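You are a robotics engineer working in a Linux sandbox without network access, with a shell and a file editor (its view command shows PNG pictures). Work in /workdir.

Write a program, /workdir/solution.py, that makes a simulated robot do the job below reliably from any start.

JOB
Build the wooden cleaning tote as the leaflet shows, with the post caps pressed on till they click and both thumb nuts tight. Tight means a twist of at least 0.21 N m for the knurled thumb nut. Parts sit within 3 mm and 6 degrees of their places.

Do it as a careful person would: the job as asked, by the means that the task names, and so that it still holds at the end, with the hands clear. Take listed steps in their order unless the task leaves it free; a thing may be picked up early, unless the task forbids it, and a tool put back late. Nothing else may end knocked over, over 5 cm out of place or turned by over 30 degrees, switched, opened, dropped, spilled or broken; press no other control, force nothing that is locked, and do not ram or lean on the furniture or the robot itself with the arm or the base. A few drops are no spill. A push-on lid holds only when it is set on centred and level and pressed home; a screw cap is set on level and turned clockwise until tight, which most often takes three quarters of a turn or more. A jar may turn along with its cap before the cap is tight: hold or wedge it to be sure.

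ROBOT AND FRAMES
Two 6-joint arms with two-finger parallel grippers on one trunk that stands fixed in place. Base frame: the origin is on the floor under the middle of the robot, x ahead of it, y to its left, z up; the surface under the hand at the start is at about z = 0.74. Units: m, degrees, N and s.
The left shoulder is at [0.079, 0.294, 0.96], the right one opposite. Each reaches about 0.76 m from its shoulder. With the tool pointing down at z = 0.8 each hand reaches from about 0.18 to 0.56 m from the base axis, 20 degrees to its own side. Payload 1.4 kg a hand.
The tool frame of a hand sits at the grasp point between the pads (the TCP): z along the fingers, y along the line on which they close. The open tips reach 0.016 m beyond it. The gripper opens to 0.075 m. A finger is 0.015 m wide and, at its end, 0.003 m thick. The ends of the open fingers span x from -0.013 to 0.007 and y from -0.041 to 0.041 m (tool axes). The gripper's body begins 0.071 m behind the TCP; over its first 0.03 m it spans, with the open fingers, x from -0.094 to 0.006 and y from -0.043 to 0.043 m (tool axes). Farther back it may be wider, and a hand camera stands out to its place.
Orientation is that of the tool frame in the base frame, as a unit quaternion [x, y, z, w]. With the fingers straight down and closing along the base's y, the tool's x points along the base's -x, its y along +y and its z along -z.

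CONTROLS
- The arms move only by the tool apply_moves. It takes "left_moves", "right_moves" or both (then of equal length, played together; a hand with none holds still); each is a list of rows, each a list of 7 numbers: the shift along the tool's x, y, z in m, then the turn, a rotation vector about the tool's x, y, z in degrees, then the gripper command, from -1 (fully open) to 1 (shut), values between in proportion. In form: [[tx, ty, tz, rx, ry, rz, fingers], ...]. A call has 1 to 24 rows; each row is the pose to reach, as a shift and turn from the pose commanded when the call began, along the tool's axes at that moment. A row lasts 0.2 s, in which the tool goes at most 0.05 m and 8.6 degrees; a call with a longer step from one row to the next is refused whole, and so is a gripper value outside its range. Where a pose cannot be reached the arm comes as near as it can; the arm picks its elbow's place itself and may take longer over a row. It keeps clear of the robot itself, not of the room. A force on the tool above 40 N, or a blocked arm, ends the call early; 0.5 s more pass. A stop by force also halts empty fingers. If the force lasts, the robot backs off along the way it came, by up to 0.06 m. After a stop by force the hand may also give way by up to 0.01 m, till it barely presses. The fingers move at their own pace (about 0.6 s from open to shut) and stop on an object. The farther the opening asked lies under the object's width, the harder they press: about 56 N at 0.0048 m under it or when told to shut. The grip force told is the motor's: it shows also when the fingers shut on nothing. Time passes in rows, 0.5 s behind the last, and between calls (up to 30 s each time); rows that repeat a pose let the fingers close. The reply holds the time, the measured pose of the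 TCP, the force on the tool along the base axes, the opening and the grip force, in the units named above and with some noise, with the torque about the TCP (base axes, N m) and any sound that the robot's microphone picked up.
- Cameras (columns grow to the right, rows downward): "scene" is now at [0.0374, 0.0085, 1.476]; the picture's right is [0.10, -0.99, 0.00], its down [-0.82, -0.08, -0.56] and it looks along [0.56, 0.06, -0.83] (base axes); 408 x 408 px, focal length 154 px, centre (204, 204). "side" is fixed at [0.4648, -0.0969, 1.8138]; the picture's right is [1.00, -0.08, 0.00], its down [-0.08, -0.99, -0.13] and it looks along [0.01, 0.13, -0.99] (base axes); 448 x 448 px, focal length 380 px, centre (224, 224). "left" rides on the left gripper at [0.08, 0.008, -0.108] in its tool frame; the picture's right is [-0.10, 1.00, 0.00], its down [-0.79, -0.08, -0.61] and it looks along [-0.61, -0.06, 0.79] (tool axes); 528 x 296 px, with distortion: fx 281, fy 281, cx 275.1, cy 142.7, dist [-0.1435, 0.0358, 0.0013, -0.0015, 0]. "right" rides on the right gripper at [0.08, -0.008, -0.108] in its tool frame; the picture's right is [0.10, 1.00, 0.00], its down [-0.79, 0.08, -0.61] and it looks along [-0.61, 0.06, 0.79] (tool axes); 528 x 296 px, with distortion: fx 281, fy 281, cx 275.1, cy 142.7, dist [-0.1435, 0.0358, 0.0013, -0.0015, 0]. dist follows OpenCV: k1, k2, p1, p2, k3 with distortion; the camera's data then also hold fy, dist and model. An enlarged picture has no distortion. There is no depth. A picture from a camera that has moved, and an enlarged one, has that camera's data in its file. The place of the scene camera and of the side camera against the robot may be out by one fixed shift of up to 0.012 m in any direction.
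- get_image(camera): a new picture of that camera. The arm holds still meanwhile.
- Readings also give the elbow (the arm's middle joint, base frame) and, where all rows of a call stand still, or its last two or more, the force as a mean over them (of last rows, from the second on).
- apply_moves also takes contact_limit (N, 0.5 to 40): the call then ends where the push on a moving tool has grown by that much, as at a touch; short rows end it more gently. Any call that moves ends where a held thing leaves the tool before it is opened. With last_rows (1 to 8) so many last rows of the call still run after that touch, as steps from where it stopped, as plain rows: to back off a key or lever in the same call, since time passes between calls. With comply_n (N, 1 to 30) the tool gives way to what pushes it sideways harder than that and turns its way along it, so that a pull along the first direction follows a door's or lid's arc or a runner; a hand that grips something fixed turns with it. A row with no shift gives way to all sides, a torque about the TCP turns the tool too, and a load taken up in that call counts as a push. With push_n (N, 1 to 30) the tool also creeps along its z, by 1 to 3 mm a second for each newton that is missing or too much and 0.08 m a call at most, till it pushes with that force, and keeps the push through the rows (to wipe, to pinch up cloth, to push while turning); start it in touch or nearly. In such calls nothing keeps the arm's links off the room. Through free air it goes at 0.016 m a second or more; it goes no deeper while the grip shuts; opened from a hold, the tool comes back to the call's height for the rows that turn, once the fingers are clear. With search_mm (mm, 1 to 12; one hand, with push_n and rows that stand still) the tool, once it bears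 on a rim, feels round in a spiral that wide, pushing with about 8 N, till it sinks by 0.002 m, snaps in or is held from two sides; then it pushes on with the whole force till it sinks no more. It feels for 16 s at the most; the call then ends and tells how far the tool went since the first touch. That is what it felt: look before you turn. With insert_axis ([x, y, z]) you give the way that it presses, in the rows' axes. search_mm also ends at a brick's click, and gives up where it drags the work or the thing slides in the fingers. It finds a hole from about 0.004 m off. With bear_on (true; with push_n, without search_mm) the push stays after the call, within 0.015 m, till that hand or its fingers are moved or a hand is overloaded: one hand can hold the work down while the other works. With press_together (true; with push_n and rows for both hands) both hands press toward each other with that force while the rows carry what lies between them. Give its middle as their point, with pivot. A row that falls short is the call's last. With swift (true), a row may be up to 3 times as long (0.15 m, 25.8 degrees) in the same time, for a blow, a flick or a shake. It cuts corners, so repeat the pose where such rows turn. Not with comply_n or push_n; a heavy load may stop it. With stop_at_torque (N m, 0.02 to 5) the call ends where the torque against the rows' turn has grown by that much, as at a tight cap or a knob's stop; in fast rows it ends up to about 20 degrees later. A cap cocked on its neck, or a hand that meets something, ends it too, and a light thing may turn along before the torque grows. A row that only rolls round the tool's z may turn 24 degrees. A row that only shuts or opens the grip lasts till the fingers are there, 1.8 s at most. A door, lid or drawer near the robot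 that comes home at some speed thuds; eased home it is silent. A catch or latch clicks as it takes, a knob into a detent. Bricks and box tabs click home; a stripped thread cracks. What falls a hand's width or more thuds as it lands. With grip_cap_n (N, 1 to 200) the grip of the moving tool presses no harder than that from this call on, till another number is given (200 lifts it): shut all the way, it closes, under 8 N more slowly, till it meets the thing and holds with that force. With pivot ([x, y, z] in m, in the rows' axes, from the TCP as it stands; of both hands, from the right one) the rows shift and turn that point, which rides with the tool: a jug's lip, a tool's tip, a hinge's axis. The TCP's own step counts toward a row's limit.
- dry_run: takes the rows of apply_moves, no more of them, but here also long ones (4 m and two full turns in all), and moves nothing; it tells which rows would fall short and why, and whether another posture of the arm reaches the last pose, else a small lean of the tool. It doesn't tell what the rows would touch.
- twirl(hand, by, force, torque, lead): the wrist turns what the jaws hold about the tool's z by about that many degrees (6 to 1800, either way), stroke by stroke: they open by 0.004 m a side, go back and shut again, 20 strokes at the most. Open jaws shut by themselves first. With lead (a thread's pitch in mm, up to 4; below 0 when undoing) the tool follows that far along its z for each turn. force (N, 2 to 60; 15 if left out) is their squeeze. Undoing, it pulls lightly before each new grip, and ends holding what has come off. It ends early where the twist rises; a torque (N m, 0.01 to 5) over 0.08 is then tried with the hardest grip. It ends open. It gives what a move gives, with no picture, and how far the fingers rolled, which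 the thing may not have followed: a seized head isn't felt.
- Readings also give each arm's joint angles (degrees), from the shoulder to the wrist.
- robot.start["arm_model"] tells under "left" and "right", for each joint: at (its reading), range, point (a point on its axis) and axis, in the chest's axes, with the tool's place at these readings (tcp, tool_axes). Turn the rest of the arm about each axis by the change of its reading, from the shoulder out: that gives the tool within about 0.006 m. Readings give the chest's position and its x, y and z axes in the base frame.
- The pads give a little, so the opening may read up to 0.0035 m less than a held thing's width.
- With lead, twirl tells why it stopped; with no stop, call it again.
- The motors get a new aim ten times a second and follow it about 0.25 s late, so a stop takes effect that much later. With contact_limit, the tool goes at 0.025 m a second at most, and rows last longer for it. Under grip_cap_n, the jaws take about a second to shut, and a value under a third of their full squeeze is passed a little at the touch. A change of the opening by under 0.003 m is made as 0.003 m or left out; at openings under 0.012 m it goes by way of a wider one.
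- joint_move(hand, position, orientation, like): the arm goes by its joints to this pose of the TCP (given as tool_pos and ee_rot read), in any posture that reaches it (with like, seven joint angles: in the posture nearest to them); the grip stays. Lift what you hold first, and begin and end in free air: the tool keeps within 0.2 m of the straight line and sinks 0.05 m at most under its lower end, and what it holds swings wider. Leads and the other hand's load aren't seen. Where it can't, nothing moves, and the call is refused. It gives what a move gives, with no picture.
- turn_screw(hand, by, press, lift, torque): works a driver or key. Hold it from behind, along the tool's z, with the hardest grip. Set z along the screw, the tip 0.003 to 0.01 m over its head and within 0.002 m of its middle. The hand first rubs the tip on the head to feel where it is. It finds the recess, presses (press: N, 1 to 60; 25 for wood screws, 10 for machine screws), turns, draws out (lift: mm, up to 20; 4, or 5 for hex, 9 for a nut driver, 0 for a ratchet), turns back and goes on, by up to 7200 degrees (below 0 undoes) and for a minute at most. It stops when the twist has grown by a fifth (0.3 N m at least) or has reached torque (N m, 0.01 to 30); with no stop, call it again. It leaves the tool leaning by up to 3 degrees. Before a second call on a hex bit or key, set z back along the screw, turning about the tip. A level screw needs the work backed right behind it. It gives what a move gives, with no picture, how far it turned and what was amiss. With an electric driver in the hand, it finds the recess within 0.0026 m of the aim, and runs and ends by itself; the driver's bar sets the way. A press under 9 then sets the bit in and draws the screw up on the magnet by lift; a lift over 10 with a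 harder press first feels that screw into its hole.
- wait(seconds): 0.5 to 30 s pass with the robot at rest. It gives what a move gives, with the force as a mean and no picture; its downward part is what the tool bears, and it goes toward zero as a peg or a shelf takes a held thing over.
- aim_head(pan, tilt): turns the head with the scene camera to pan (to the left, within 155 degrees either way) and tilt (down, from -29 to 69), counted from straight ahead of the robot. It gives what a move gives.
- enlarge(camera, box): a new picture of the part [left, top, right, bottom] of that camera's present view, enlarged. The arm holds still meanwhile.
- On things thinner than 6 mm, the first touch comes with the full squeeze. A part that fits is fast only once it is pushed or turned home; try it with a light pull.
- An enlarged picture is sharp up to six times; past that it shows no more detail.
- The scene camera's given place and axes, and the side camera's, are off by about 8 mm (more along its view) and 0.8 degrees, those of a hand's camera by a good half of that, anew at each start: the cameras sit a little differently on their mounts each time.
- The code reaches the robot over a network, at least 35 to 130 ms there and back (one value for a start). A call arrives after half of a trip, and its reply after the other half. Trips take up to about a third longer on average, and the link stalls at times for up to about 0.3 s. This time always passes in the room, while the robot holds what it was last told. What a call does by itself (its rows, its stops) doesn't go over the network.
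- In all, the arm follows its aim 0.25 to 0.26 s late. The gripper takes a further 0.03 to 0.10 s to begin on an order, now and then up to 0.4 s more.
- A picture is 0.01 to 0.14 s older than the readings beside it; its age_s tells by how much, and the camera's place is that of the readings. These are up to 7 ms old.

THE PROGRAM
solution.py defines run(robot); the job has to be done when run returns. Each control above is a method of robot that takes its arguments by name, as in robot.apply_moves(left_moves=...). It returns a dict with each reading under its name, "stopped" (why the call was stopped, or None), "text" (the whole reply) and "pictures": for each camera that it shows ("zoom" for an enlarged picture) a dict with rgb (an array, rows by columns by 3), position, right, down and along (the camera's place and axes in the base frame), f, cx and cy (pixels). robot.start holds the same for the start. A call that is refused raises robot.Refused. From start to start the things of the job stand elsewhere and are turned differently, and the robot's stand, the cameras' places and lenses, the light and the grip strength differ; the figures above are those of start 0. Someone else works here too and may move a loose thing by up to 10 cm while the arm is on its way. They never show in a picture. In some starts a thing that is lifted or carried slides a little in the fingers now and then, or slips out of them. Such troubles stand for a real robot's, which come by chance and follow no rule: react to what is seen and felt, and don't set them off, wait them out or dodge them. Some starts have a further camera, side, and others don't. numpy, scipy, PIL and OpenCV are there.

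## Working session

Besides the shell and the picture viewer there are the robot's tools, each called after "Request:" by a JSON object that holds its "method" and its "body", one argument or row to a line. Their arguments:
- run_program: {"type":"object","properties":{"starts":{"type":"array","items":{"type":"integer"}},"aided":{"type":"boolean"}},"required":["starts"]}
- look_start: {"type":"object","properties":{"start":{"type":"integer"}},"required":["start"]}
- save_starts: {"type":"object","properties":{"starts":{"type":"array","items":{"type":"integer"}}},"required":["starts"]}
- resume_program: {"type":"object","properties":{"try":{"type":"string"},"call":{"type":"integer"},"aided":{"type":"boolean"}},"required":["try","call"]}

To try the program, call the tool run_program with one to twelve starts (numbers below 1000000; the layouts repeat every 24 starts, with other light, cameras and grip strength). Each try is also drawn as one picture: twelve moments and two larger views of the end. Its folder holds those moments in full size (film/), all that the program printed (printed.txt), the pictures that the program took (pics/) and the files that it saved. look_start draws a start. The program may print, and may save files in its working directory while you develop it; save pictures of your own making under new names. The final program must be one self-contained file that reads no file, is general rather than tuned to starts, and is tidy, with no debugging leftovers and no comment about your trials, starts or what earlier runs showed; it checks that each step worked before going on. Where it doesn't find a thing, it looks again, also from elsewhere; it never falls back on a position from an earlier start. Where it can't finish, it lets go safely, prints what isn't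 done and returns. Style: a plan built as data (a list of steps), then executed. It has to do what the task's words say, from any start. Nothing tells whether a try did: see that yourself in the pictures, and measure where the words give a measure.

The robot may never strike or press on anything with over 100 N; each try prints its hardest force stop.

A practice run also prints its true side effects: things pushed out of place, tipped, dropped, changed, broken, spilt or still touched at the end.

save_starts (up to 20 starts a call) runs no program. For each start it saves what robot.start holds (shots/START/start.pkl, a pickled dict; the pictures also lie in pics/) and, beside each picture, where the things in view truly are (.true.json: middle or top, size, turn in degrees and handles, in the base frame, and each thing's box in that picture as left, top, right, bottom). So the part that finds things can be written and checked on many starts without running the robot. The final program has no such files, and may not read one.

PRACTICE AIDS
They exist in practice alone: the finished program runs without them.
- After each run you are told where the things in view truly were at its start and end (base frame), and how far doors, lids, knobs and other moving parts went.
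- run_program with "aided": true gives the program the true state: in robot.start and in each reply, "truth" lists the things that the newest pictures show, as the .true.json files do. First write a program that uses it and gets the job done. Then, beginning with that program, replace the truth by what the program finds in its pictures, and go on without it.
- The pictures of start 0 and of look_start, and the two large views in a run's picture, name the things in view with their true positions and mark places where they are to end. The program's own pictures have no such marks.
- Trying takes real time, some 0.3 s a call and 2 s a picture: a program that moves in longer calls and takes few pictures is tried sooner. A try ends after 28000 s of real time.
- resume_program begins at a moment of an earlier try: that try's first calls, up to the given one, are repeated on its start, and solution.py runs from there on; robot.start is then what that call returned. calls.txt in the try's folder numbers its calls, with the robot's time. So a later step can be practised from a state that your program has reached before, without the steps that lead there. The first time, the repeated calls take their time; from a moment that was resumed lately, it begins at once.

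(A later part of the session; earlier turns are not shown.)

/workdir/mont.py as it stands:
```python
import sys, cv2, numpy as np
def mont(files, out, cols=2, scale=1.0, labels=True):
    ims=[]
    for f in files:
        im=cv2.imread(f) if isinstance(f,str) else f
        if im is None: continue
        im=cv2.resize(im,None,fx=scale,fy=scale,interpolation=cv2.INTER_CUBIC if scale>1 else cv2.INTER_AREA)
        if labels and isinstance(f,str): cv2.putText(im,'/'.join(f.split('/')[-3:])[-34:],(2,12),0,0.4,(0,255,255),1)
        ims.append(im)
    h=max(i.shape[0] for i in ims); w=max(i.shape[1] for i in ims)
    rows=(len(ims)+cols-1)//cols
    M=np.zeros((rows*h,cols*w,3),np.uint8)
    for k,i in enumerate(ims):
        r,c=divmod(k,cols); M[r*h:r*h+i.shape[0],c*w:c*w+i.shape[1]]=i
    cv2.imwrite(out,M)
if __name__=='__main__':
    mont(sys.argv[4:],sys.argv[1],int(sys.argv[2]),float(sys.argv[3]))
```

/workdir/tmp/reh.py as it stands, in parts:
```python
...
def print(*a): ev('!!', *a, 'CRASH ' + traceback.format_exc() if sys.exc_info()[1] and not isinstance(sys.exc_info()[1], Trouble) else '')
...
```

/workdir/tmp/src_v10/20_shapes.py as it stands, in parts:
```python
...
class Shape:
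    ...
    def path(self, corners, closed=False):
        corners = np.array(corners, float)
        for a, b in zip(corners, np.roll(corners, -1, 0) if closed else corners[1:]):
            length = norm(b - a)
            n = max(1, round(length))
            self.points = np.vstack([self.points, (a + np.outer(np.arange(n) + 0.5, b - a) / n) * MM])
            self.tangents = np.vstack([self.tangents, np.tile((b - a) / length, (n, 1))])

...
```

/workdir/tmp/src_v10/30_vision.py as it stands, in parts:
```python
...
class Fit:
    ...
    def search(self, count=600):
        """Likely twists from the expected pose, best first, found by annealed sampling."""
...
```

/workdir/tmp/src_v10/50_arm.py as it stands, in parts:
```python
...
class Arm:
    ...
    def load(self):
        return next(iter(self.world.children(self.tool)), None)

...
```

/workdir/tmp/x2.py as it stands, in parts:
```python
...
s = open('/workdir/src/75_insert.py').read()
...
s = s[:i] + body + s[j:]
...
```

View /workdir/tmp/m.png

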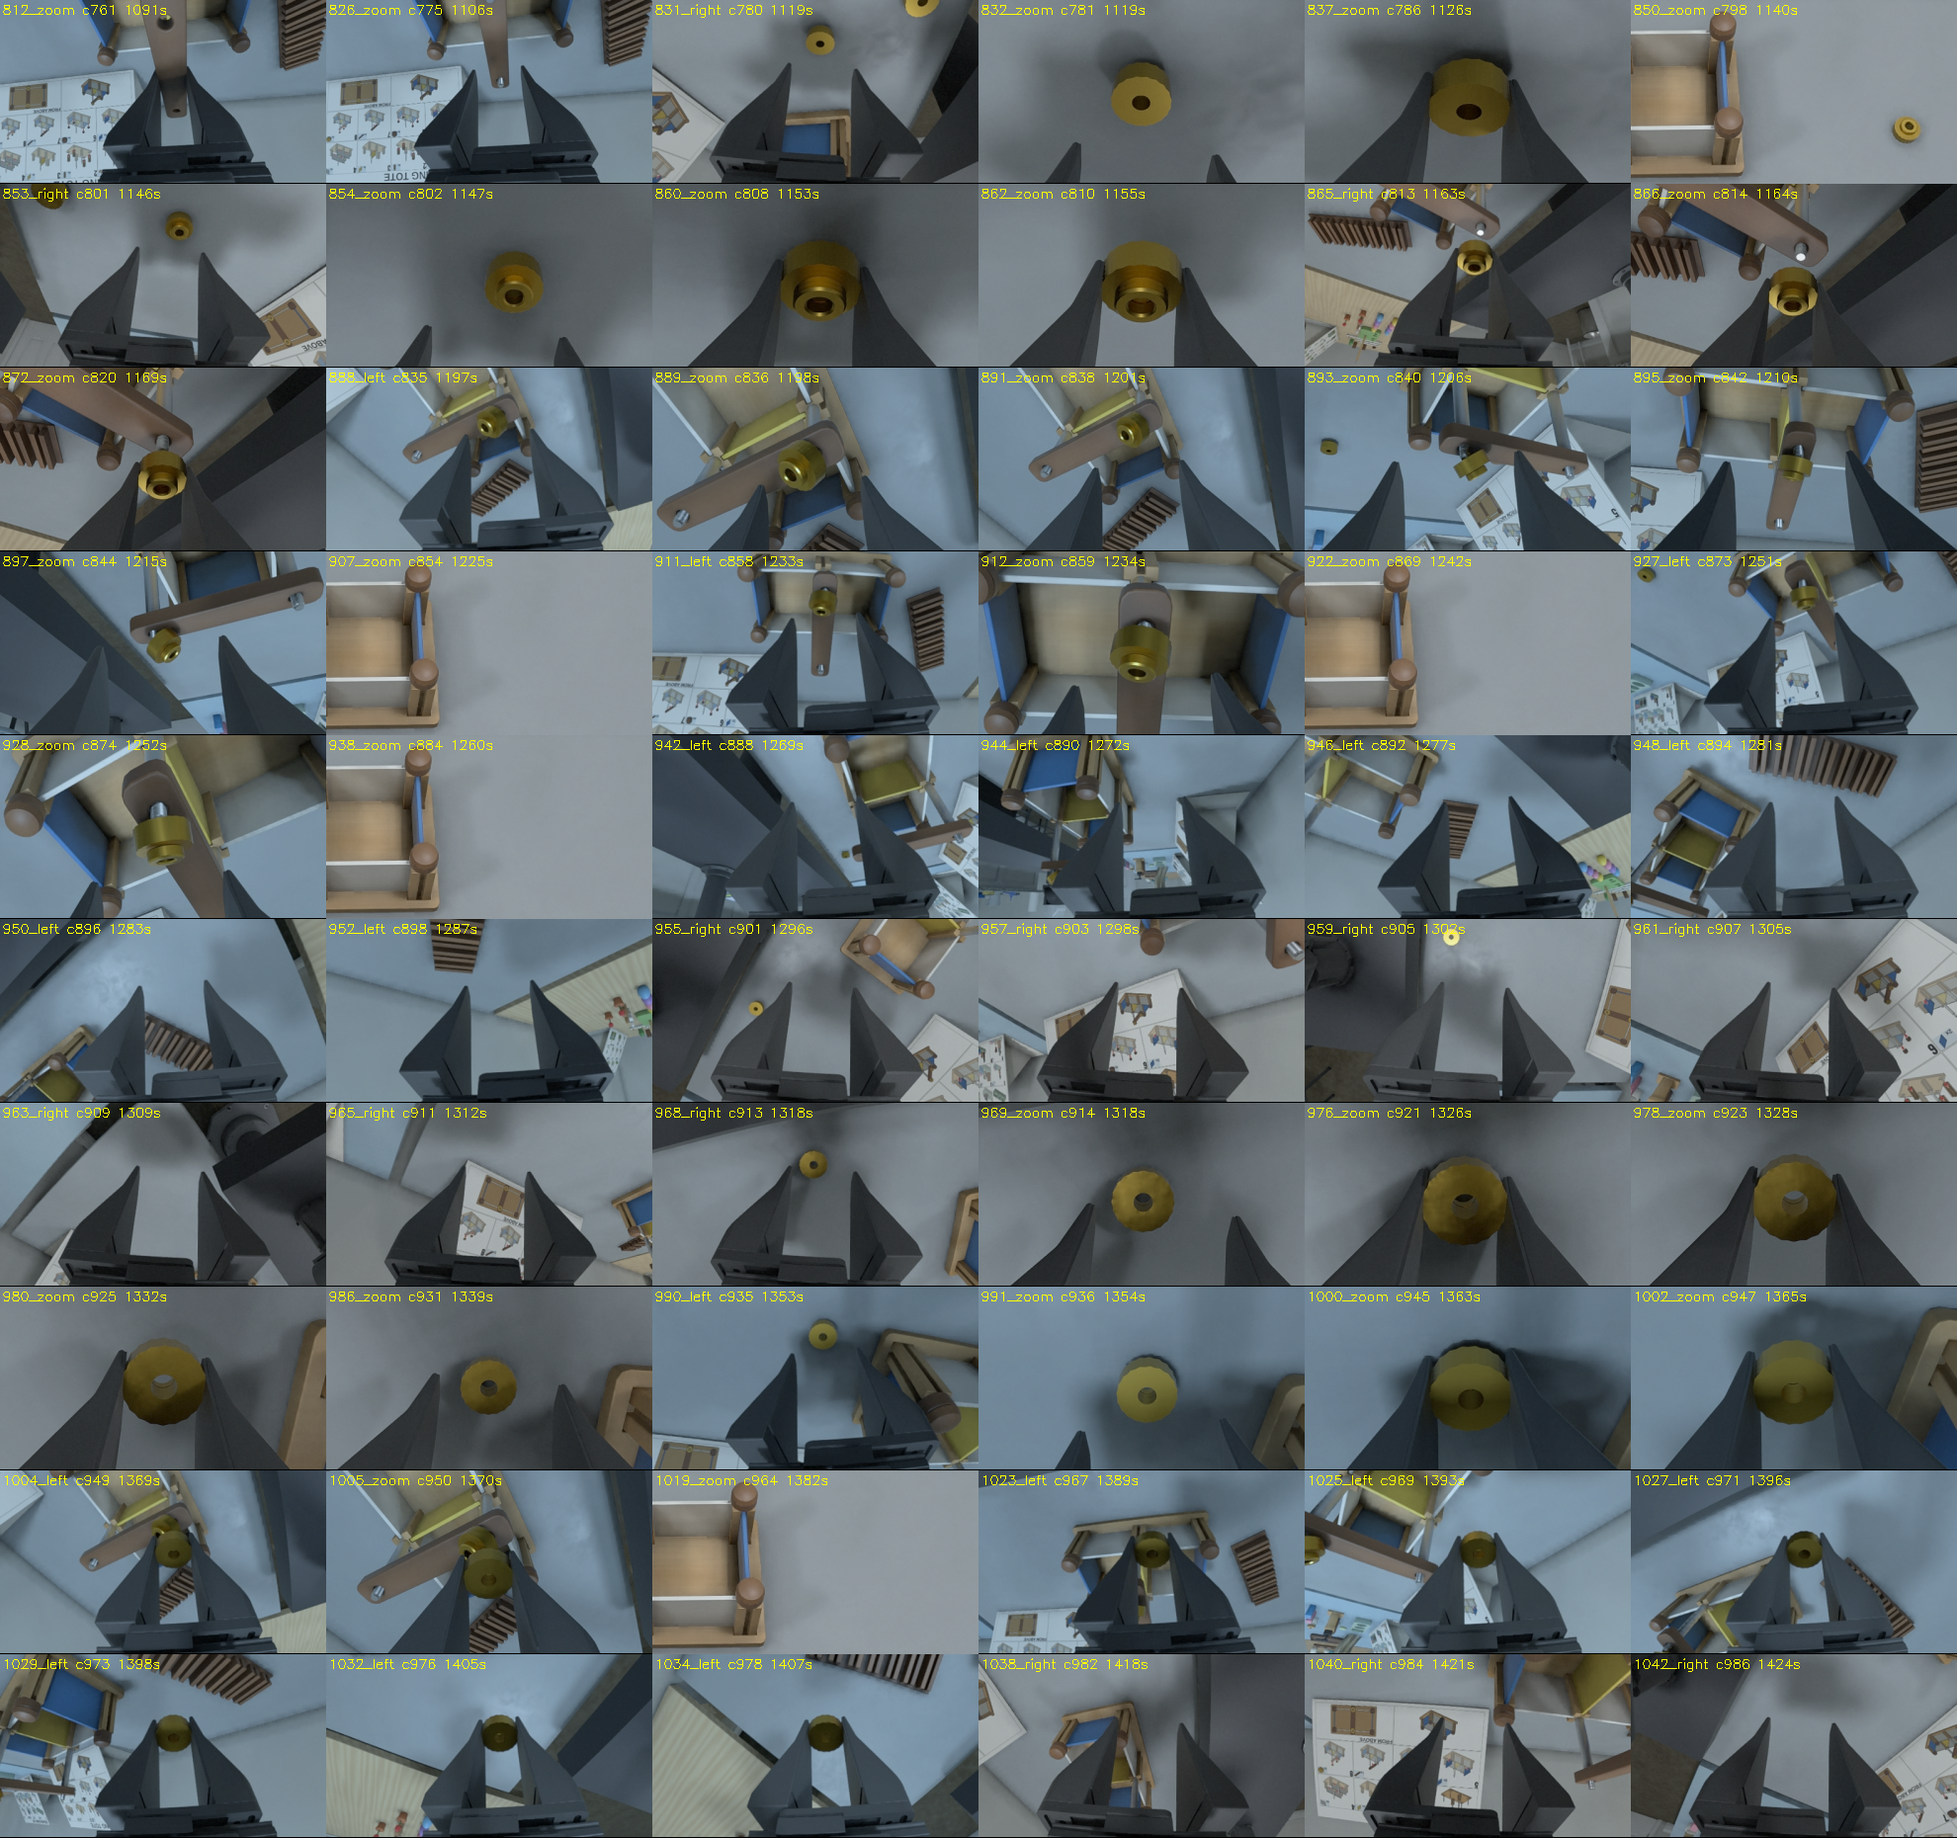

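```bash
cd /workdir; cat src/38_world.py
```

```text
# ------------------------------------------------------------------- world

# A way to rest on the table: the pose, and the turn about the vertical after which it looks the same.
Rest = namedtuple("Rest", "T period")
Kind = namedtuple("Kind", "shape count colours rests")
ON_SIDE = turn("x", 90 * DEG)


def round_rests(height):
    """A cap or a nut upright, on its rim and upside down."""
    return [Rest(shift(z=z * MM) @ turn("y", angle * DEG), period)
            for z, angle, period in ((height, 0, 0), (14, 90, 2 * np.pi), (height, 180, 0))]


KINDS = {
    "base": Kind(base_shape(), 1, ["wood"], [Rest(np.eye(4), np.pi)]),
    "leaflet": Kind(leaflet_shape(), 1, ["white"], [Rest(turn("y", 28 * DEG), 2 * np.pi)]),
    "rack": Kind(rack_shape(), 1, ["blue", "yellow", "brown"], [Rest(np.eye(4), np.pi)]),
    "bar": Kind(bar_shape(), 1, ["brown"], [Rest(shift(z=7 * MM), np.pi), Rest(shift(z=13 * MM) @ ON_SIDE, np.pi)]),
    "post": Kind(post_shape(), 4, ["wood"],
                 [Rest(shift(z=40 * MM), np.pi / 2), Rest(shift(z=12 * MM) @ ON_SIDE, np.pi)]),
    "nut": Kind(nut_shape(), 2, ["yellow"], round_rests(7.5)),
    "cap": Kind(cap_shape(), 4, ["brown"], round_rests(11)),
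    "panel": Kind(panel_shape(), 7, ["white", "blue", "yellow"],
                  [Rest(shift(z=37 * MM), np.pi), Rest(shift(z=2 * MM) @ ON_SIDE, np.pi)]),
}
# A place for a part in the frame of a fixture; ways_in are alternative lists of offsets that lead to above it.
Seat = namedtuple("Seat", "name kind colour T ways_in fixture", defaults=([[np.eye(4)]], "base"))
SLOTS = [Seat("slot", "panel", None, shift(0, y * MM, 43 * MM), fixture="rack") for y in RACK_SLOTS]
IN_SLOT = spread((10, 1, 0.5), (3, 0.5, 1.5))
# Shares of a shape's edges that a picture has to show; many of the rack's lie in shadow.
RACK_SCORE, GOOD_SCORE, NEW_SCORE, SURE_SCORE = 0.35, 0.42, 0.58, 0.72


def resting_spread(T, mm, deg):
    """The covariance of a thing that may slide and turn on the table, in its own axes."""
    axes = adjoint(pose(rot=T[:3, :3].T))
    return axes @ spread((mm, mm, 0.2), (0.2, 0.2, deg)) @ axes.T


def nearest_rest(kind, T):
    return max(KINDS[kind].rests, key=lambda rest: rest.T[2, :3] @ T[2, :3])


def footprint(thing):
    return apply(thing.world(), thing.shape.corners())[:, :2]


class Thing(Frame):
    """A part or a fixture.  Its parent is the table, the rack, the base or a tool; None while it is lost."""

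    def __init__(self, belief, kind, shape):
        super().__init__(belief, None, np.eye(4), spread(0, 0))
        self.kind, self.shape = kind, shape
        self.colour, self.seat = None, None
        self.rest = KINDS[kind].rests[0] if kind in KINDS else None

    def known(self):
        return self.parent is not None and (not isinstance(self.parent, Thing) or self.parent.known())


class World:
    """What stands where, and the means to find that out from pictures."""

    def __init__(self):
        self.belief = Belief()
        self.floor = Frame(self.belief, None, np.eye(4), spread(0, 0))
        self.table = Frame(self.belief, self.floor, shift(z=TABLE_Z), spread((0, 0, 3), 0))
        self.things = [Thing(self.belief, name, kind.shape) for name, kind in KINDS.items() for _ in range(kind.count)]
        self.stand = Thing(self.belief, "stand", STAND)
        self.stand.parent = self.floor
        self.things.append(self.stand)
        self.base, self.rack = self.all("base")[0], self.all("rack")[0]
        self.head = self.table_edges = None
        self.vacated = []
        for panel, slot in zip(self.all("panel"), SLOTS):
            panel.seat = slot.T
            panel.attach(self.rack, panel.seat, spread((2, 0.7, 0.3), (1.5, 0.3, 1)))

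    def all(self, kind):
        return [thing for thing in self.things if thing.kind == kind]

    def children(self, parent):
        return [thing for thing in self.things if thing.parent is parent]

    def fixture(self, seat):
        return self.all(seat.fixture)[0]

    def occupant(self, seat):
        return next((part for part in self.children(self.fixture(seat)) if part.seat is seat.T), None)

    def seated(self, thing):
        """The parts that sit in a thing at a known height, as a nut on its thread does not."""
        return [part for part in self.children(thing) if part.kind != "nut"]

    def whole(self, thing):
        """The shape of a thing together with the parts that sit in it."""
        shape = Shape(thing.shape.core / MM)
        for part, T in [(thing, np.eye(4))] + [(part, part.seat) for part in self.seated(thing)]:
            shape.include(part.shape, T)
        return shape

    def screens(self, picture, but=()):
        back = inverse(picture.camera.world())
        return [(t.shape, back @ t.world()) for t in self.things if t.known() and t not in but]

    def set_down(self, thing, T, mm, deg):
        """Notes that a thing rests on the table, in the pose nearest to T in which it can."""
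        thing.rest = rest = nearest_rest(thing.kind, T)
        T = planar(T @ inverse(rest.T)) @ rest.T
        thing.attach(self.table, T, resting_spread(T, mm, deg if rest.period else 0.1))

    def squared(self, thing):
        """The pose in which to grip a thing.

        A panel that leans outwards jams in its slot and lifts the rack; so it is gripped leaning a little inwards.
        """
        if thing.parent is not self.rack:
            return thing.world()
        slot, lean = thing.seat[1, 3], turn("x", np.sign(thing.seat[1, 3]) * 1.2 * DEG)
        return (self.rack.world() @ shift(thing.T[0, 3], slot, 0.016) @ lean @ shift(z=thing.T[2, 3] - 0.016)
                @ turn("z", heading(thing.T) - wrap(heading(thing.T), np.pi)))

    def unseat(self, part):
        """Notes that a part is loose where it is."""
        part.attach(self.table, inverse(self.table.world()) @ part.world(), spread((1.5, 1.5, 2.5), 2))

    def fit(self, picture, thing, whole=False, slack=0):
        T, cov, _ = self.belief.relative(thing, picture.camera)
        shape, own = (self.whole(thing), self.seated(thing)) if whole else (thing.shape, [])
        return Fit(picture, shape, T, cov + slack, self.screens(picture, [thing, *own]))

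    def judge(self, fit, match, thing):
        """Whether a match is the thing: it has room and, but for a glare, its colour; a held panel has not climbed."""
        colours = KINDS[thing.kind].colours
        if isinstance(thing.parent, Tool):
            likely = thing.kind != "panel" or (inverse(fit.T) @ match.T)[2, 3] < 4.5 * MM
        else:
            coloured = match.score > SURE_SCORE or fit.colour(match.T, colours) in colours + [None]
            likely = bool(self.children(thing)) or (coloured and fit.room(match.T, self.base.shape) > 0)
        return match.score > (RACK_SCORE if thing is self.rack else GOOD_SCORE) and match.evidence > 12 and likely

    def observe(self, picture, thing, whole=False, slacks=()):
        """Corrects a thing from a picture: True if it is there, False if not, None if its place is hidden.

        While the fit is poor, it is tried with each of the slacks added to the thing's covariance.
        """
        best = None
        for slack in (0, *slacks):
            fit = self.fit(picture, thing, whole, slack)
            if fit.visible(fit.T, 100)[2] < 60:
                return None
            match = fit.best()
            if match and self.judge(fit, match, thing) and fit.plausible(match):
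                if best is None or match.evidence > 1.12 * best.evidence:
                    best, needed = match, slack
            if best and best.score > (0.85 if isinstance(thing.parent, Tool) else SURE_SCORE):
                break
        if best:
            thing.loosen(needed)
            self.belief.update(thing, picture.camera, best)
            loose_panel = thing.kind == "panel" and thing.parent in (self.table, self.rack)
            if loose_panel and (best.score > NEW_SCORE or thing.colour is None):
                thing.colour = fit.colour(best.T, KINDS["panel"].colours) or thing.colour
        return best is not None

    def track(self, picture, thing):
        """Observes a thing on the table, allowing for a nudge; it counts as lost if its place is plainly empty."""
        length = np.ptp(footprint(thing), axis=0).max() / MM
        slacks = [resting_spread(thing.T, mm, 8 if thing.rest.period else 0) for mm in (7, max(7, length / 5))]
        seen = self.observe(picture, thing, True, slacks)
        if seen is False:
            if self.fit(picture, thing, True).share() < 0.5:
                return None
            self.forget(thing)
        return seen

    def turned_over(self, picture, part):
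        """Notes and tells whether a loose cap or nut fits a picture plainly better the other way round."""
        fit, over = self.fit(picture, part, slack=spread((1.5, 1.5, 4), 1)), turn("x", np.pi)
        matches = [Fit(picture, part.shape, fit.T @ T, fit.cov, fit.others).best() for T in (np.eye(4), over)]
        if not all(matches) or matches[1].score < NEW_SCORE or matches[1].evidence < 1.08 * matches[0].evidence:
            return False
        self.set_down(part, picture.camera.world() @ matches[1].T, 3, 5)
        return True

    def forget(self, thing):
        self.vacated.append((thing.kind, thing.world()[:2, 3]))
        thing.parent = None

    def missing(self):
        return [thing for thing in self.things if thing.parent is None and thing.kind != "leaflet"]

    def seeds(self, picture, kind, height, cell):
        """Places on the table where the picture has the colours of a kind and no known thing explains them."""
        patches = cv2.connectedComponents(picture.painted(KINDS[kind].colours))[1][::3, ::3]
        u, patches = np.argwhere(patches)[:, ::-1] * 3.0, patches[patches > 0]
        if not len(u):
            return []
        camera, rays = inverse(self.table.world()) @ picture.camera.world(), picture.rays(u)
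        fall = np.minimum(rays @ camera[2, :3], -1e-3)[:, None]
        places, below = (apply(camera, rays * (z - camera[2, 3]) / fall)[:, :2] for z in (height, 0))
        on_top = np.bincount(patches, self.on_table(below)) > 0.3 * np.bincount(patches)
        ok = self.on_table(places, -0.015) & on_top[patches]
        ok &= picture.shows(rays * -camera[2, 3] / fall, self.screens(picture), 2 * MM)
        _, index, counts = np.unique(np.floor(places[ok] / cell), axis=0, return_inverse=True, return_counts=True)
        area = (3 * camera[2, 3] / picture.f) ** 2
        return [places[ok][index.ravel() == k].mean(0) for k in np.argsort(-counts)[:40]
                if counts[k] * area > 0.15 * min(cell, 0.04) ** 2]

    def believable(self, fit, match, thing):
        """Whether a match may be a lost thing; where one was missed before, it has to be a plain one."""
        place = (fit.picture.camera.world() @ match.T)[:2, 3]
        doubt = any(kind == thing.kind and norm(place - old) < 0.04 for kind, old in self.vacated)
        colours = HUES if self.children(thing) else KINDS[thing.kind].colours
        plain = not len(thing.shape.core) or (fit.room(match.T) > 4 * MM and fit.colour(match.T, colours) in colours)
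        return (match.score > (SURE_SCORE if doubt and not self.children(thing) else NEW_SCORE)
                and plain and self.on_table(place, -0.02) and self.judge(fit, match, thing))

    def find(self, picture, thing, rest):
        """Searches a whole picture for a lost thing that rests on the table in a given way."""
        size = thing.shape.ball()[1]
        cell, step = np.clip(size / 2.2, 0.016, 0.05), 15 * DEG if size > 0.06 else 30 * DEG
        period, before = 100 * DEG if thing.kind == "leaflet" else rest.period or step, thing.T
        yaws = heading(before) + np.arange(-period / 2, period / 2, step)
        shape, screens, tried = self.whole(thing), self.screens(picture), []
        for seed, yaw in itertools.product(self.seeds(picture, thing.kind, rest.T[2, 3], cell), yaws):
            self.set_down(thing, shift(*seed) @ turn("z", yaw) @ rest.T, 0.6 * cell / MM, 0.4 * step / DEG)
            fit = Fit(picture, shape, *self.belief.relative(thing, picture.camera)[:2], screens)
            twists, score = fit.search(150)
            tried += [(score, fit, twist, fit.T @ from_twist(twist)) for twist in twists[:1]]
        found, done = [], np.zeros((0, 8, 3))
        for _, fit, twist, T in sorted(tried, key=lambda t: -t[0]):
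            corners = apply(T, shape.corners())
            if len(done) < 16 and (norm(done - corners).max(1) > 4 * MM).all():
                done, match = np.vstack([done, [corners]]), fit.best([twist])
                found += [match] if match and self.believable(fit, match, thing) else []
        thing.parent, thing.T = None, before
        if found:
            match = max(found, key=lambda match: match.evidence * match.score)
            self.set_down(thing, picture.camera.world() @ match.T, 30, 10)
            self.belief.update(thing, picture.camera, match)
            self.track(picture, thing)
        return bool(found)

    def find_shelved(self, picture, panel):
        """Looks for a lost panel in the free slots of the rack."""
        for slot in [slot for slot in SLOTS if not self.occupant(slot)]:
            panel.seat = slot.T
            panel.attach(self.rack, slot.T, IN_SLOT)
            match = self.fit(picture, panel).best()
            if match and match.score > NEW_SCORE and self.observe(picture, panel):
                return
        panel.parent = None

    def find_lost(self, picture):
        for way, (name, kind) in itertools.product(range(3), KINDS.items()):
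            for thing in self.all(name) if way < len(kind.rests) else ():
                if thing.parent is None and not self.find(picture, thing, kind.rests[way]):
                    break
        for thing in self.missing():
            if thing.kind == "panel" and self.rack.known():
                self.find_shelved(picture, thing)

    def map_table(self, picture):
        """Notes the outline of the grey table top."""
        grid = np.stack(np.meshgrid(np.arange(0.25, 0.6, 2 * MM), np.arange(-0.7, 0.7, 2 * MM), TABLE_Z), -1)[:, :, 0]
        u = picture.project(apply(inverse(picture.camera.world()), grid))
        light, hues = sample(picture.rgb, u).mean(2), sample(picture.hues(), u)
        grey = (np.abs(hues) < (0.13, 0.06)).all(2) & (u > 0).all(2) & (u < picture.size).all(2)
        grey &= light > 0.6 * np.median(light[grey])
        grey = cv2.morphologyEx(np.uint8(grey), cv2.MORPH_OPEN, np.ones((9, 9)))
        # Things may part the top into patches; those that come near the middle belong to it.
        patches = cv2.connectedComponents(grey)[1]
        sizes = np.bincount(patches[grey > 0])
        own = [k for k in np.unique(patches[(grey > 0) & (np.abs(grid[..., 1]) < 0.42)]) if sizes[k] > 300]
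        self.table_edges = ConvexHull(grid[np.isin(patches, own)][:, :2]).equations

    def find_stand(self, picture):
        """Places the stand by the nearest long edge, so that the gap to the parts beside it is rightly known."""
        fit = self.fit(picture, self.stand)
        for x, yaw in itertools.product(np.arange(-45, 46, 3) * MM, np.arange(-2.4, 2.5, 0.4) * DEG):
            match = fit.refine(np.r_[x, 0, 0, 0, 0, yaw], (4, 3, 2, 1.5, 1, 1, 1, 1, 1))
            if match and match.score > SURE_SCORE:
                self.stand.loosen(spread((30, 0, 0), 0))
                return self.belief.update(self.stand, picture.camera, match)

    def on_table(self, places, margin=0.0):
        """Whether places (x, y) lie over the table; for its nearest and farthest strip, the next seen part decides."""
        x, y = places[..., 0], places[..., 1]
        seen = np.stack([np.clip(x, 0.26 + max(margin, 0), 0.56), y, np.ones_like(y)], -1)
        return ((seen @ self.table_edges.T).max(-1) < -margin) & (x > 0.15) & (x < 0.8)


def stitch(tiles):
    """One picture out of enlarged parts of the same view."""
    f = tiles[0]["f"]
    spans = np.array([[(-t["cx"], -t["cy"]), np.subtract(t["rgb"].shape[1::-1], (t["cx"], t["cy"]))] for t in tiles])
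    spans = spans * f / np.array([t["f"] for t in tiles])[:, None, None]
    corner, size = spans[:, 0].min(0), tuple((spans[:, 1].max(0) - spans[:, 0].min(0)).astype(int))
    total, weight = np.zeros((*size[::-1], 3), np.float32), np.full((*size[::-1], 1), 1e-6, np.float32)
    for tile, span in zip(tiles, spans):
        scale = f / tile["f"]
        warp = np.c_[np.eye(2) * scale, span[0] - corner + (scale - 1) / 2]
        share = np.outer(*(np.bartlett(n) + 1e-3 for n in tile["rgb"].shape[:2])).astype(np.float32)
        share = cv2.warpAffine(share, warp, size)[..., None]
        total += share * cv2.warpAffine(tile["rgb"], warp, size, flags=cv2.INTER_CUBIC, borderMode=cv2.BORDER_REPLICATE)
        weight += share
    return {**tiles[0], "rgb": total / weight, "cx": -corner[0], "cy": -corner[1]}
```

```bash
cd /workdir && cat src/30_vision.py; grep -n -i -B1 -A6 "nut" src/20_shapes.py
```

```text
# ------------------------------------------------------------------ vision

HUES = {"wood": (0.72, 0.06), "brown": (0.56, -0.04), "yellow": (1.2, 0.35),
        "blue": (-0.85, 0.05), "white": (0.08, 0.02)}
RANDOM = np.random.default_rng(0)


def orthonormal(rot):
    u, _, v = np.linalg.svd(rot)
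    return u @ v


def camera_pose(data):
    return pose(data["position"], orthonormal(np.array([data["right"], data["down"], data["along"]]).T))


def sample(image, u):
    u = u.astype(np.float32)
    return cv2.remap(image, u[..., 0], u[..., 1], cv2.INTER_LINEAR, borderMode=cv2.BORDER_REPLICATE)


class Picture:
    """One picture with its lens, the camera's frame and a mask of what the hand covers."""

    def __init__(self, data, camera):
        self.camera, self.f, self.dist = camera, data["f"], data.get("dist")
        self.centre = np.array([data["cx"], data["cy"]]) - 0.5
        self.rgb = cv2.GaussianBlur(data["rgb"].astype(np.float32), (0, 0), 0.7)
        self.size = np.array(self.rgb.shape[1::-1])
        self.covered = np.zeros(self.rgb.shape[:2], np.uint8)
        light = self.rgb.mean(2) + 25
        self.slopes = [cv2.Sobel(self.rgb, -1, dx, 1 - dx) / (8 * light[..., None]) for dx in (1, 0)]
        self.faint = max(0.035, 4 * np.median(norm(self.slopes[0][::3, ::3])))
        self.maps = {}

    def project(self, points):
        x, y = np.moveaxis(points[..., :2] / np.maximum(points[..., 2:], 1e-3), -1, 0)
        if self.dist is not None:
            k1, k2, p1, p2, _ = self.dist
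            r = np.minimum(x * x + y * y, 2.5)
            g = 1 + k1 * r + k2 * r * r
            x, y = x * g + 2 * p1 * x * y + p2 * (r + 2 * x * x), y * g + p1 * (r + 2 * y * y) + 2 * p2 * x * y
        return np.stack([x, y], -1) * self.f + self.centre

    def rays(self, u):
        xy = (u - self.centre) / self.f
        if self.dist is not None:
            xy = cv2.undistortPoints(xy[:, None], np.eye(3), np.array(self.dist))[:, 0]
        return np.c_[xy, np.ones(len(xy))]

    def shows(self, points, screens=(), grown=0.4 * MM):
        """Which points are in the picture and behind neither the hand nor one of the (shape, pose) screens."""
        u = self.project(points)
        ok = (points[:, 2] > 0.02) & (u > 2).all(1) & (u < self.size - 3).all(1)
        ok[ok] = self.covered[tuple(u[ok].round().astype(int).T[::-1])] == 0
        rays = points / norm(points)[:, None]
        for shape, where in screens:
            middle, radius = shape.ball()
            near = ok & (norm(np.cross(rays, apply(where, middle))) < radius + grown)
            if near.any():
                back = inverse(where)
                ok[near] = ~shape.hides(apply(back, points[near]), back[:3, 3], grown)
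        return ok

    def cover(self, points):
        hull = cv2.convexHull(self.project(points).round().astype(np.int32))
        cv2.fillConvexPoly(self.covered, hull, 1)
        cv2.polylines(self.covered, [hull], True, 1, round(self.f / 90))

    def hues(self):
        """Two colour values for each pixel that are zero on the grey table."""
        if "hues" not in self.maps:
            r, g, b = np.moveaxis(np.log(cv2.GaussianBlur(self.rgb, (0, 0), 1) + 6), 2, 0)
            hues = np.dstack([r - b, g - (r + b) / 2])
            if self.camera.cast is None:
                some = hues[::4, ::4][(self.rgb[::4, ::4].mean(2) > 50) & (self.covered[::4, ::4] == 0)]
                self.camera.cast = np.median(some[np.abs(some[:, 0] + 0.05) < 0.4], 0)
            self.maps["hues"] = hues - self.camera.cast
        return self.maps["hues"]

    def painted(self, colours):
        """A mask of the pixels that have about one of the colours."""
        near = [norm((self.hues() - HUES[c]) * (1, 3)) < (0.1 if c == "white" else 0.38) for c in colours]
        light = self.rgb.mean(2) / np.median(self.rgb)
        lit = [mask & (light > (1.25 if c == "white" else 0.3)) for c, mask in zip(colours, near)]
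        return cv2.erode(np.uint8(np.any(lit, 0) & (self.covered == 0)), np.ones((3, 3)))

    def edge_map(self, level):
        """Edge strength in eight directions, pooled over cells of 2 ** level pixels."""
        if 0 not in self.maps:
            gx, gy = self.slopes
            xx, yy, xy = (gx * gx).sum(2), (gy * gy).sum(2), (gx * gy).sum(2)
            angle = np.arctan2(2 * xy, xx - yy) / 2
            strength = (xx + yy) / (xx + yy + self.faint ** 2)
            self.maps[0] = np.array([np.where(self.covered, 0.2, strength * np.maximum(
                np.cos(2 * angle - k * np.pi / 4), 0) ** 2) * 255 for k in range(8)], np.uint8)
        if level not in self.maps:
            cell = 2 ** level
            self.maps[level] = np.array([cv2.GaussianBlur(cv2.dilate(m, np.ones((cell + 1,) * 2))[::cell, ::cell],
                                                          (0, 0), 0.7) for m in self.maps[0]])
        return self.maps[level]

    def nearest_edges(self, u, normals, reach):
        """For each point the way to the best edge along its normal, and that edge's strength."""
        steps = np.arange(-np.ceil(2.5 * reach) - 1, np.ceil(2.5 * reach) + 1.1, 0.5)
        lines = u[:, None] + steps[:, None] * normals[:, None]
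        along = normals[:, None, ::-1] * (1.2, -1.2)
        profile = sum(sample(self.rgb, lines + k * along) for k in (-1, 0, 1)) / 3
        slope = norm(profile[:, 2:] - profile[:, :-2])
        a, b, c = slope[:, :-2], slope[:, 1:-1], slope[:, 2:]
        peak = (b > a) & (b >= c)
        offset = steps[2:-2] + 0.25 * peak * (a - c) / np.minimum(a - 2 * b + c, -1e-9)
        contrast = peak * b / (profile[:, 2:-2].mean(2) + 25)
        strength = contrast ** 2 / (contrast ** 2 + self.faint ** 2)
        best = np.arange(len(u)), (strength * np.exp(-0.5 * (offset / reach) ** 2)).argmax(1)
        return offset[best], strength[best]


Match = namedtuple("Match", "T information score evidence")


class Fit:
    """Fits a shape to a picture, given its expected pose T in the camera and the covariance of that."""

    def __init__(self, picture, shape, T, cov, others=()):
        self.picture, self.shape, self.T, self.cov, self.others = picture, shape, T, cov, others
        self.weight = np.linalg.inv(cov)

    def visible(self, T, most):
        eye = inverse(T)[:3, 3]
        points, tangents = self.shape.edges(eye)
        stride = max(1, int(len(points) / (4 * most)), int(2 * norm(eye) / self.picture.f / MM))
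        points, tangents = points[::stride], tangents[::stride]
        ok = ~self.shape.hides(points, eye)
        ok[ok] = self.picture.shows(apply(T, points[ok]), self.others)
        keep = np.flatnonzero(ok)[::max(1, round(ok.sum() / most))]
        return points[keep], tangents[keep], ok.sum() * stride * MM * self.picture.f / norm(eye)

    def linearise(self, T, points, tangents):
        """Pixels, their normals, and how they move with a twist of the shape."""
        moves = [np.broadcast_to(e, points.shape) for e in np.eye(3)] + [np.cross(e, points) for e in np.eye(3)]
        u = self.picture.project(apply(T, points))
        change = (self.picture.project(apply(T, points + 1e-6 * np.array(moves + [tangents]))) - u) / 1e-6
        normals = change[6, :, ::-1] * (-1, 1) / (norm(change[6])[:, None] + 1e-9)
        return u, normals, np.moveaxis(change[:6], 0, -1)

    def search(self, count=600):
        """Likely twists from the expected pose, best first, found by annealed sampling."""
        points, tangents, _ = self.visible(self.T, 160)
        if len(points) < 12:
            return [], 0
        u, normals, flow = self.linearise(self.T, points, tangents)
        bins = np.round(np.arctan2(normals[:, 1], normals[:, 0]) * 8 / np.pi).astype(int) % 8
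        stiffness = np.einsum("nij,nik->jk", flow, flow) / len(u)
        top = int(np.clip(np.log2(np.sqrt(np.trace(stiffness @ self.cov)) / 2), 0, 4))
        twists, cov = np.zeros((1, 6)), self.cov * 1.5
        for level in (top, *range(top, -1, -1), 0):
            fresh = RANDOM.normal(size=(count, 6)) @ np.linalg.cholesky(cov).T
            twists = np.vstack([twists, twists[RANDOM.integers(len(twists), size=count)] + fresh])
            maps = self.picture.edge_map(level)
            cells = ((u + (twists @ flow.reshape(-1, 6).T).reshape(len(twists), -1, 2)) / 2 ** level + 0.5).astype(int)
            rows, columns = (np.clip(cells[..., k], 0, maps.shape[2 - k] - 1) for k in (1, 0))
            scores = maps[bins, rows, columns].mean(1) / 255 - 0.002 * ((twists @ self.weight) * twists).sum(1)
            apart = twists @ np.linalg.cholesky(stiffness + 1e-6 * np.eye(6)) / 2 ** level
            ranked, best = np.argsort(-scores)[:200], []
            while len(ranked) and len(best) < 12:
                best.append(ranked[0])
                ranked = ranked[norm(apart[ranked] - apart[ranked[0]]) > 1.5]
            twists, cov = twists[best], np.linalg.inv(self.weight + stiffness / 4 ** level)
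        return twists, scores[best[0]]

    def refine(self, twist, reaches=(2.5, 2, 1.5, 1.2, 1, 1)):
        """Draws the edges onto those of the picture; the seventh unknown is the shape's swell."""
        T, weight = self.T @ from_twist(twist), block_diag(self.weight, 1)
        for k, reach in enumerate(reaches):
            if k % 3 == 0:
                points, tangents, length = self.visible(T, 500)
                if len(points) < 12:
                    return None
            u, normals, flow = self.linearise(T, points, tangents)
            slope = np.einsum("ni,nij->nj", normals, flow)
            slope = np.c_[slope, slope[:, 1] * np.sign(points[:, 1]) * self.shape.swell]
            offset, strength = self.picture.nearest_edges(u, normals, reach)
            twist, step = np.r_[to_twist(inverse(self.T) @ T), 0], np.zeros(7)
            for _ in range(3):
                w = strength / (1 + ((offset - slope @ step) / (0.6 * reach)) ** 2) ** 2
                w *= min(length / 3, 80) / len(w) / 0.4 ** 2
                H = slope.T @ (slope * w[:, None])
                step = np.linalg.solve(H + weight, slope.T @ (w * offset) - weight @ twist)
            T = T @ from_twist(step[:6])
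        score = (strength * np.exp(-0.5 * ((offset - slope @ step) / 0.7) ** 2)).mean()
        return Match(T, H[:6, :6] - np.outer(H[6, :6], H[6, :6]) / (H[6, 6] + 1), score, (score - 0.3) * length)

    def best(self, twists=None):
        twists = self.search()[0] if twists is None else twists
        matches = [m for m in map(self.refine, twists[:3]) if m]
        return max(matches, key=lambda m: m.evidence - 2 * self.surprise(m), default=None)

    def surprise(self, match):
        twist = to_twist(inverse(self.T) @ match.T)
        return twist @ self.weight @ twist

    def plausible(self, match):
        """Whether a match is near enough, and has the more evidence the farther off it is."""
        return self.surprise(match) < 50 and match.evidence > 2 * norm(match.T[:3, 3] - self.T[:3, 3]) / MM

    def share(self):
        """How much of the side that faces the camera is in view."""
        eye = inverse(self.T)[:3, 3]
        points = self.shape.edges(eye)[0][::5]
        return self.picture.shows(apply(self.T, points[~self.shape.hides(points, eye)]), self.others).mean()

    def room(self, T, but=None):
        """How far the shape's core is from the other shapes."""
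        core = apply(T, self.shape.core)
        return min((other.distance(apply(inverse(U), core)).min(initial=1) for other, U in self.others
                    if other is not but), default=1)

    def colour(self, T, likely):
        """The name of the colour that the picture has within the shape; near misses go to the likely ones."""
        core = self.shape.core[self.picture.shows(apply(T, self.shape.core), self.others)]
        if not len(core):
            return None
        hue = np.median(sample(self.picture.hues(), self.picture.project(apply(T, core))[None])[0], 0)
        return min(HUES, key=lambda name: norm((hue - HUES[name]) * (1, 3)) - 0.25 * (name in likely))


164-
165:def nut_shape():
166-    s = Shape(list(itertools.product((-8, 8), (-8, 0, 8), (0, 5))))
167-    s.tube(13.9, (-3.6, 7.5))
168-    s.tube(9, (-7.5, -3.6))
169-    s.ring(14, -3.6, 7.5)
170-    s.ring(9, -7.5)
171-    s.ring(4.4, -7.5, 7.5)
```

```bash
cd /workdir && grep -h "OVER nut" runs/03*/out.txt runs/02*/out.txt 2>/dev/null | wc -l; python3 - <<'E'
import glob,re
rows=[]
for f in sorted(glob.glob('/workdir/runs/0[23]*/out.txt')):
    for l in open(f):
        m=re.search(r"\[\s*(\d+)\s+\d+\]\s+OVER (\w+) up (\S+) (\w+) \['s(\S+) e(\S+)', 's(\S+) e(\S+)'\]",l)
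        if m: rows.append((m[2],float(m[8])/max(float(m[6]),1),f.split('/')[-2],m[1],m[3],m[4],m[5],m[6],m[7],m[8]))
for k in('nut','cap'):
    r=sorted([x for x in rows if x[0]==k],key=lambda x:-x[1])
    print(k,len(r))
    for x in r[:22]: print('  %.2f'%x[1],*x[2:])
E
cat runs/037_start308/pics/854_zoom.json; grep -n "def tube" -A12 src/20_shapes.py; grep -n "def ring" -A10 src/20_shapes.py; grep -n "def edges" -A22 src/20_shapes.py;  grep -n "def cap_shape" -A12 src/20_shapes.py
```

```text
249
nut 247
  2.25 029_start20 165 -0 True 0.42 102 0.60 229
  1.49 029_start20 72 -0 True 0.51 170 0.62 253
  1.44 036_start226 1012 1 True 0.72 262 0.74 377
  1.36 029_start5 100 1 True 0.72 259 0.70 352
  1.35 029_start5 176 0 True 0.69 277 0.77 375
  1.33 029_start20 76 0 True 0.72 293 0.79 390
  1.33 029_start14 101 1 True 0.68 235 0.66 312
  1.32 029_start2 196 1 True 0.68 240 0.67 318
  1.31 029_start20 168 -0 True 0.55 191 0.76 251
  1.31 029_start5 168 0 True 0.69 274 0.75 360
  1.23 029_start5 164 0 True 0.65 265 0.71 327
  1.23 029_start5 212 1 True 0.71 250 0.67 308
  1.23 029_start20 201 1 True 0.70 256 0.65 314
  1.22 029_start14 185 0 True 0.64 186 0.71 227
  1.22 029_start5 172 0 True 0.67 270 0.71 329
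  1.17 029_start14 219 1 True 0.74 272 0.67 318
  1.16 029_start14 181 -0 True 0.74 308 0.75 358
  1.14 029_start20 80 -0 True 0.75 315 0.75 358
  1.13 029_start2 104 1 True 0.73 265 0.65 300
  1.07 029_start20 270 -0 False 0.59 229 0.65 244
  1.03 036_start227 1129 -0 False 0.72 227 0.69 234
  1.03 029_start5 70 -0 False 0.73 301 0.71 310
cap 334
  1.96 029_start5 335 1 True 0.45 111 0.69 218
  0.88 029_start20 314 0 False 0.60 190 0.55 168
  0.83 029_start5 383 1 False 0.84 333 0.98 277
  0.81 028_start20 183 1 True 0.83 333 0.96 271
  0.81 029_start20 279 1 False 0.85 330 0.96 267
  0.74 036_start229 690 1 False 0.70 294 0.77 218
  0.74 036_start222 706 1 False 0.57 191 0.65 141
  0.73 036_start255 697 1 False 0.74 322 0.79 234
  0.73 029_start14 327 0 False 0.81 277 0.58 201
  0.72 029_start2 330 1 False 0.66 221 0.82 160
  0.71 030_start63 708 1 False 0.75 333 0.80 236
  0.71 035_start109 687 1 False 0.69 295 0.73 209
  0.71 029_start20 455 1 False 0.83 384 0.97 272
  0.70 036_start231 705 1 False 0.75 333 0.79 234
  0.70 032_start72 555 1 False 0.76 339 0.80 238
  0.70 035_start87 1006 1 False 0.76 342 0.81 240
  0.70 028_start14 148 1 True 0.85 392 0.99 275
  0.70 032_start102 677 1 False 0.80 381 0.94 267
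  0.69 029_start5 437 1 False 0.78 279 0.95 193
  0.69 029_start2 380 1 False 0.77 281 0.93 193
  0.68 029_start14 265 1 False 0.84 410 0.97 279
  0.67 029_start2 362 0 False 0.69 252 0.65 169
{"position": [0.2949, -0.1515, 0.8927], "right": [0.9435, 0.3231, -0.0731], "down": [0.2619, -0.5927, 0.7617], "along": [0.2028, -0.7378, -0.6438], "f": 577.3, "cx": 272.5, "cy": 313.9, "age_s": 0.025}38:    def tube(self, r, z, at=(0, 0)):
39-        self.tubes = np.vstack([self.tubes, np.array([*at, r, *z]) * MM])
40-
41-    def plate(self, x, y, r, z):
42-        """A board with round corners."""
43-        t = np.linspace(0, np.pi / 2, 7)
44-        signs = ((1, 1), (-1, 1), (-1, -1), (1, -1))
45-        self.level([(i * (x - r) + r * np.cos(a + k * np.pi / 2), j * (y - r) + r * np.sin(a + k * np.pi / 2))
46-                    for k, (i, j) in enumerate(signs) for a in t], *z)
47-        self.solid((r - x, x - r), (-y, y), z)
48-        self.solid((-x, x), (r - y, y - r), z)
49-
50-    def post(self, z, at=(0, 0)):
24:    def ring(self, r, *heights, at=(0, 0)):
25-        t = np.linspace(0, 2 * np.pi, round(6 * r) + 6, endpoint=False)
26-        self.level(np.c_[np.cos(t), np.sin(t)] * r * (1 + t[1] ** 2 / 8) + at, *heights)
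27-
28-    def solid(self, x, y, z):
29-        self.boxes = np.vstack([self.boxes, [np.sort([x, y, z]).T * MM]])
30-
31-    def block(self, x, y, z):
32-        outline = [(x[0], y[0]), (x[1], y[0]), (x[1], y[1]), (x[0], y[1])]
33-        self.level(outline, *z)
34-        for corner in outline:
89:    def edges(self, eye):
90-        """Points and tangents of the edges, with the outlines of tubes as seen from eye."""
91-        points, tangents = [self.points], [self.tangents]
92-        for x, y, r, z0, z1 in self.tubes:
93-            towards = np.arctan2(eye[1] - y, eye[0] - x)
94-            aside = np.arccos(r / max(r, np.hypot(eye[1] - y, eye[0] - x)))
95-            z = np.arange(z0 + MM / 2, z1, MM)
96-            for a in (towards - aside, towards + aside):
97-                points.append(np.stack(np.broadcast_arrays(x + r * np.cos(a), y + r * np.sin(a), z), 1))
98-                tangents.append(np.tile(UP, (len(z), 1)))
99-        return np.vstack(points), np.vstack(tangents)
100-
101-    def hides(self, points, eye, grown=-0.1 * MM):
102-        """Which of the points cannot be seen from eye."""
103-        ray = eye - points
104-        ray[np.abs(ray) < 1e-9] = 1e-9
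105-        a = (self.boxes[:, None, 0] - grown - points) / ray
106-        b = (self.boxes[:, None, 1] + grown - points) / ray
107-        enter, leave = [np.minimum(a, b).max(2)], [np.maximum(a, b).min(2)]
108-        flat = (ray[:, :2] ** 2).sum(1)
109-        for x, y, r, z0, z1 in self.tubes:
110-            off = points[:, :2] - (x, y)
111-            mid = -(off * ray[:, :2]).sum(1) / flat
155:def cap_shape():
156-    s = Shape(list(itertools.product((-6, 0, 6), (-6, 0, 6), (0,))))
157-    s.tube(14, (-11, -0.6))
158-    s.tube(12, (-0.6, 7.3))
159-    s.solid((-6, 6), (-6, 6), (7.3, 10.5))
160-    s.ring(14, -11, -0.6)
161-    s.ring(12, 7.3)
162-    return s
163-
164-
165-def nut_shape():
166-    s = Shape(list(itertools.product((-8, 8), (-8, 0, 8), (0, 5))))
167-    s.tube(13.9, (-3.6, 7.5))
```

```bash
cd /workdir && P=runs/037_start308/pics; python3 mont.py tmp/m.png 3 0.7 $P/832_zoom.png $P/854_zoom.png $P/860_zoom.png $P/862_zoom.png $P/866_zoom.png $P/889_zoom.png
```

```text
(no output)
```

View /workdir/tmp/m.png

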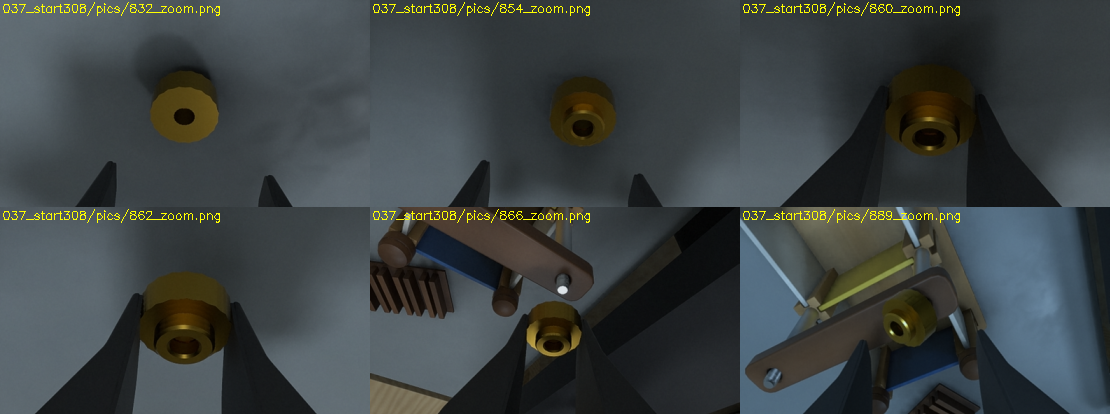

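```bash
cd /workdir && for d in runs/0{28,29,30,31,32,33,34,35,36,37}_*; do n=$(ls $d/pics 2>/dev/null | wc -l); [ $n -gt 0 ] && echo -n "${d#runs/}:$n "; done; echo; nproc; cat > tmp/nutset.py <<'E'
import cv2,glob,json,os,numpy as np,pickle
from multiprocessing import Pool
def scan(d):
    out=[]
    for j in glob.glob(d+'/pics/*_zoom.json'):
        c=json.load(open(j))
        if not(0.84<c['position'][2]<1.12): continue
        im=cv2.imread(j[:-4]+'png').astype(np.float32)
        b,g,r=np.moveaxis(np.log(cv2.GaussianBlur(im,(0,0),1)+6),2,0)
        m=np.uint8((r-b>0.75)&(g-(r+b)/2>0.16))
        m=cv2.morphologyEx(m,cv2.MORPH_CLOSE,np.ones((7,7)))
        n,lab,st,ce=cv2.connectedComponentsWithStats(m)
        for k in range(1,n):
            x,y,w,h,a=st[k]
            if a<2500 or a<0.55*w*h or not 0.7<w/h<1.3 or x<2 or y<2 or x+w>im.shape[1]-2 or y+h>im.shape[0]-2: continue
            dist=0.028*c['f']/w
            if not 0.09<dist<0.26: continue
            ray=np.array([(x+w/2-c['cx'])/c['f'],(y+h/2-c['cy'])/c['f'],1])*dist
            R=np.array([c['right'],c['down'],c['along']]).T
            p=np.array(c['position'])+R@ray
            if p[2]<0.85: out.append(dict(f=j[:-4]+'png',cam=c,p=ray,z=p[2],box=(x,y,w,h),dist=dist))
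    return out
if __name__=='__main__':
    ds=[d for d in sorted(glob.glob('/workdir/runs/0[23]*')) if os.path.isdir(d+'/pics') and d.split('/')[-1]>='028']
    r=sum(Pool(8).map(scan,ds),[])
    pickle.dump(r,open('/workdir/tmp/nutset.pkl','wb')); print(len(r),np.histogram([x['dist'] for x in r],bins=np.arange(.09,.27,.015)))
E
time python3 tmp/nutset.py
```

```text
028_start14:164 028_start2:192 028_start20:210 028_start5:232 029_start14:360 029_start2:312 029_start20:424 029_start5:370 030_start48:700 030_start49:558 030_start50:458 030_start51:556 030_start52:552 030_start53:474 030_start55:570 030_start56:560 030_start57:482 030_start58:570 030_start59:564 030_start63:514 031_start113:520 031_start64:530 031_start66:524 031_start67:572 031_start68:532 031_start69:628 031_start70:548 031_start71:486 031_start78:506 031_start84:532 031_start85:368 031_start86:538 032_start102:504 032_start109:630 032_start72:524 032_start76:520 032_start77:434 032_start81:490 032_start83:532 032_start85:462 032_start87:460 032_start91:576 032_start92:516 032_start93:554 034_start200:490 034_start201:506 034_start202:624 034_start203:542 034_start204:510 034_start205:504 034_start206:564 034_start207:498 034_start208:560 034_start209:550 034_start210:532 034_start211:572 035_start109:520 035_start201:504 035_start202:538 035_start212:532 035_start213:546 035_start214:550 035_start215:500 035_start216:498 035_start217:566 035_start218:458 035_start77:524 035_start87:872 036_start219:522 036_start220:568 036_start221:466 036_start222:508 036_start223:592 036_start225:470 036_start226:590 036_start227:648 036_start229:500 036_start231:500 036_start253:518 036_start255:512 037_start300:494 037_start301:576 037_start302:528 037_start303:516 037_start304:550 037_start305:542 037_start306:524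 037_start307:576 037_start308:1546 037_start309:542 037_start310:552 037_start311:744 
2
1172 (array([  1,   0, 141, 481, 103, 309,  98,  20,   8,   9,   1,   1]), array([0.09 , 0.105, 0.12 , 0.135, 0.15 , 0.165, 0.18 , 0.195, 0.21 ,
       0.225, 0.24 , 0.255, 0.27 ]))
real	1m32.157s
user	2m35.021s
sys	0m22.277s
```

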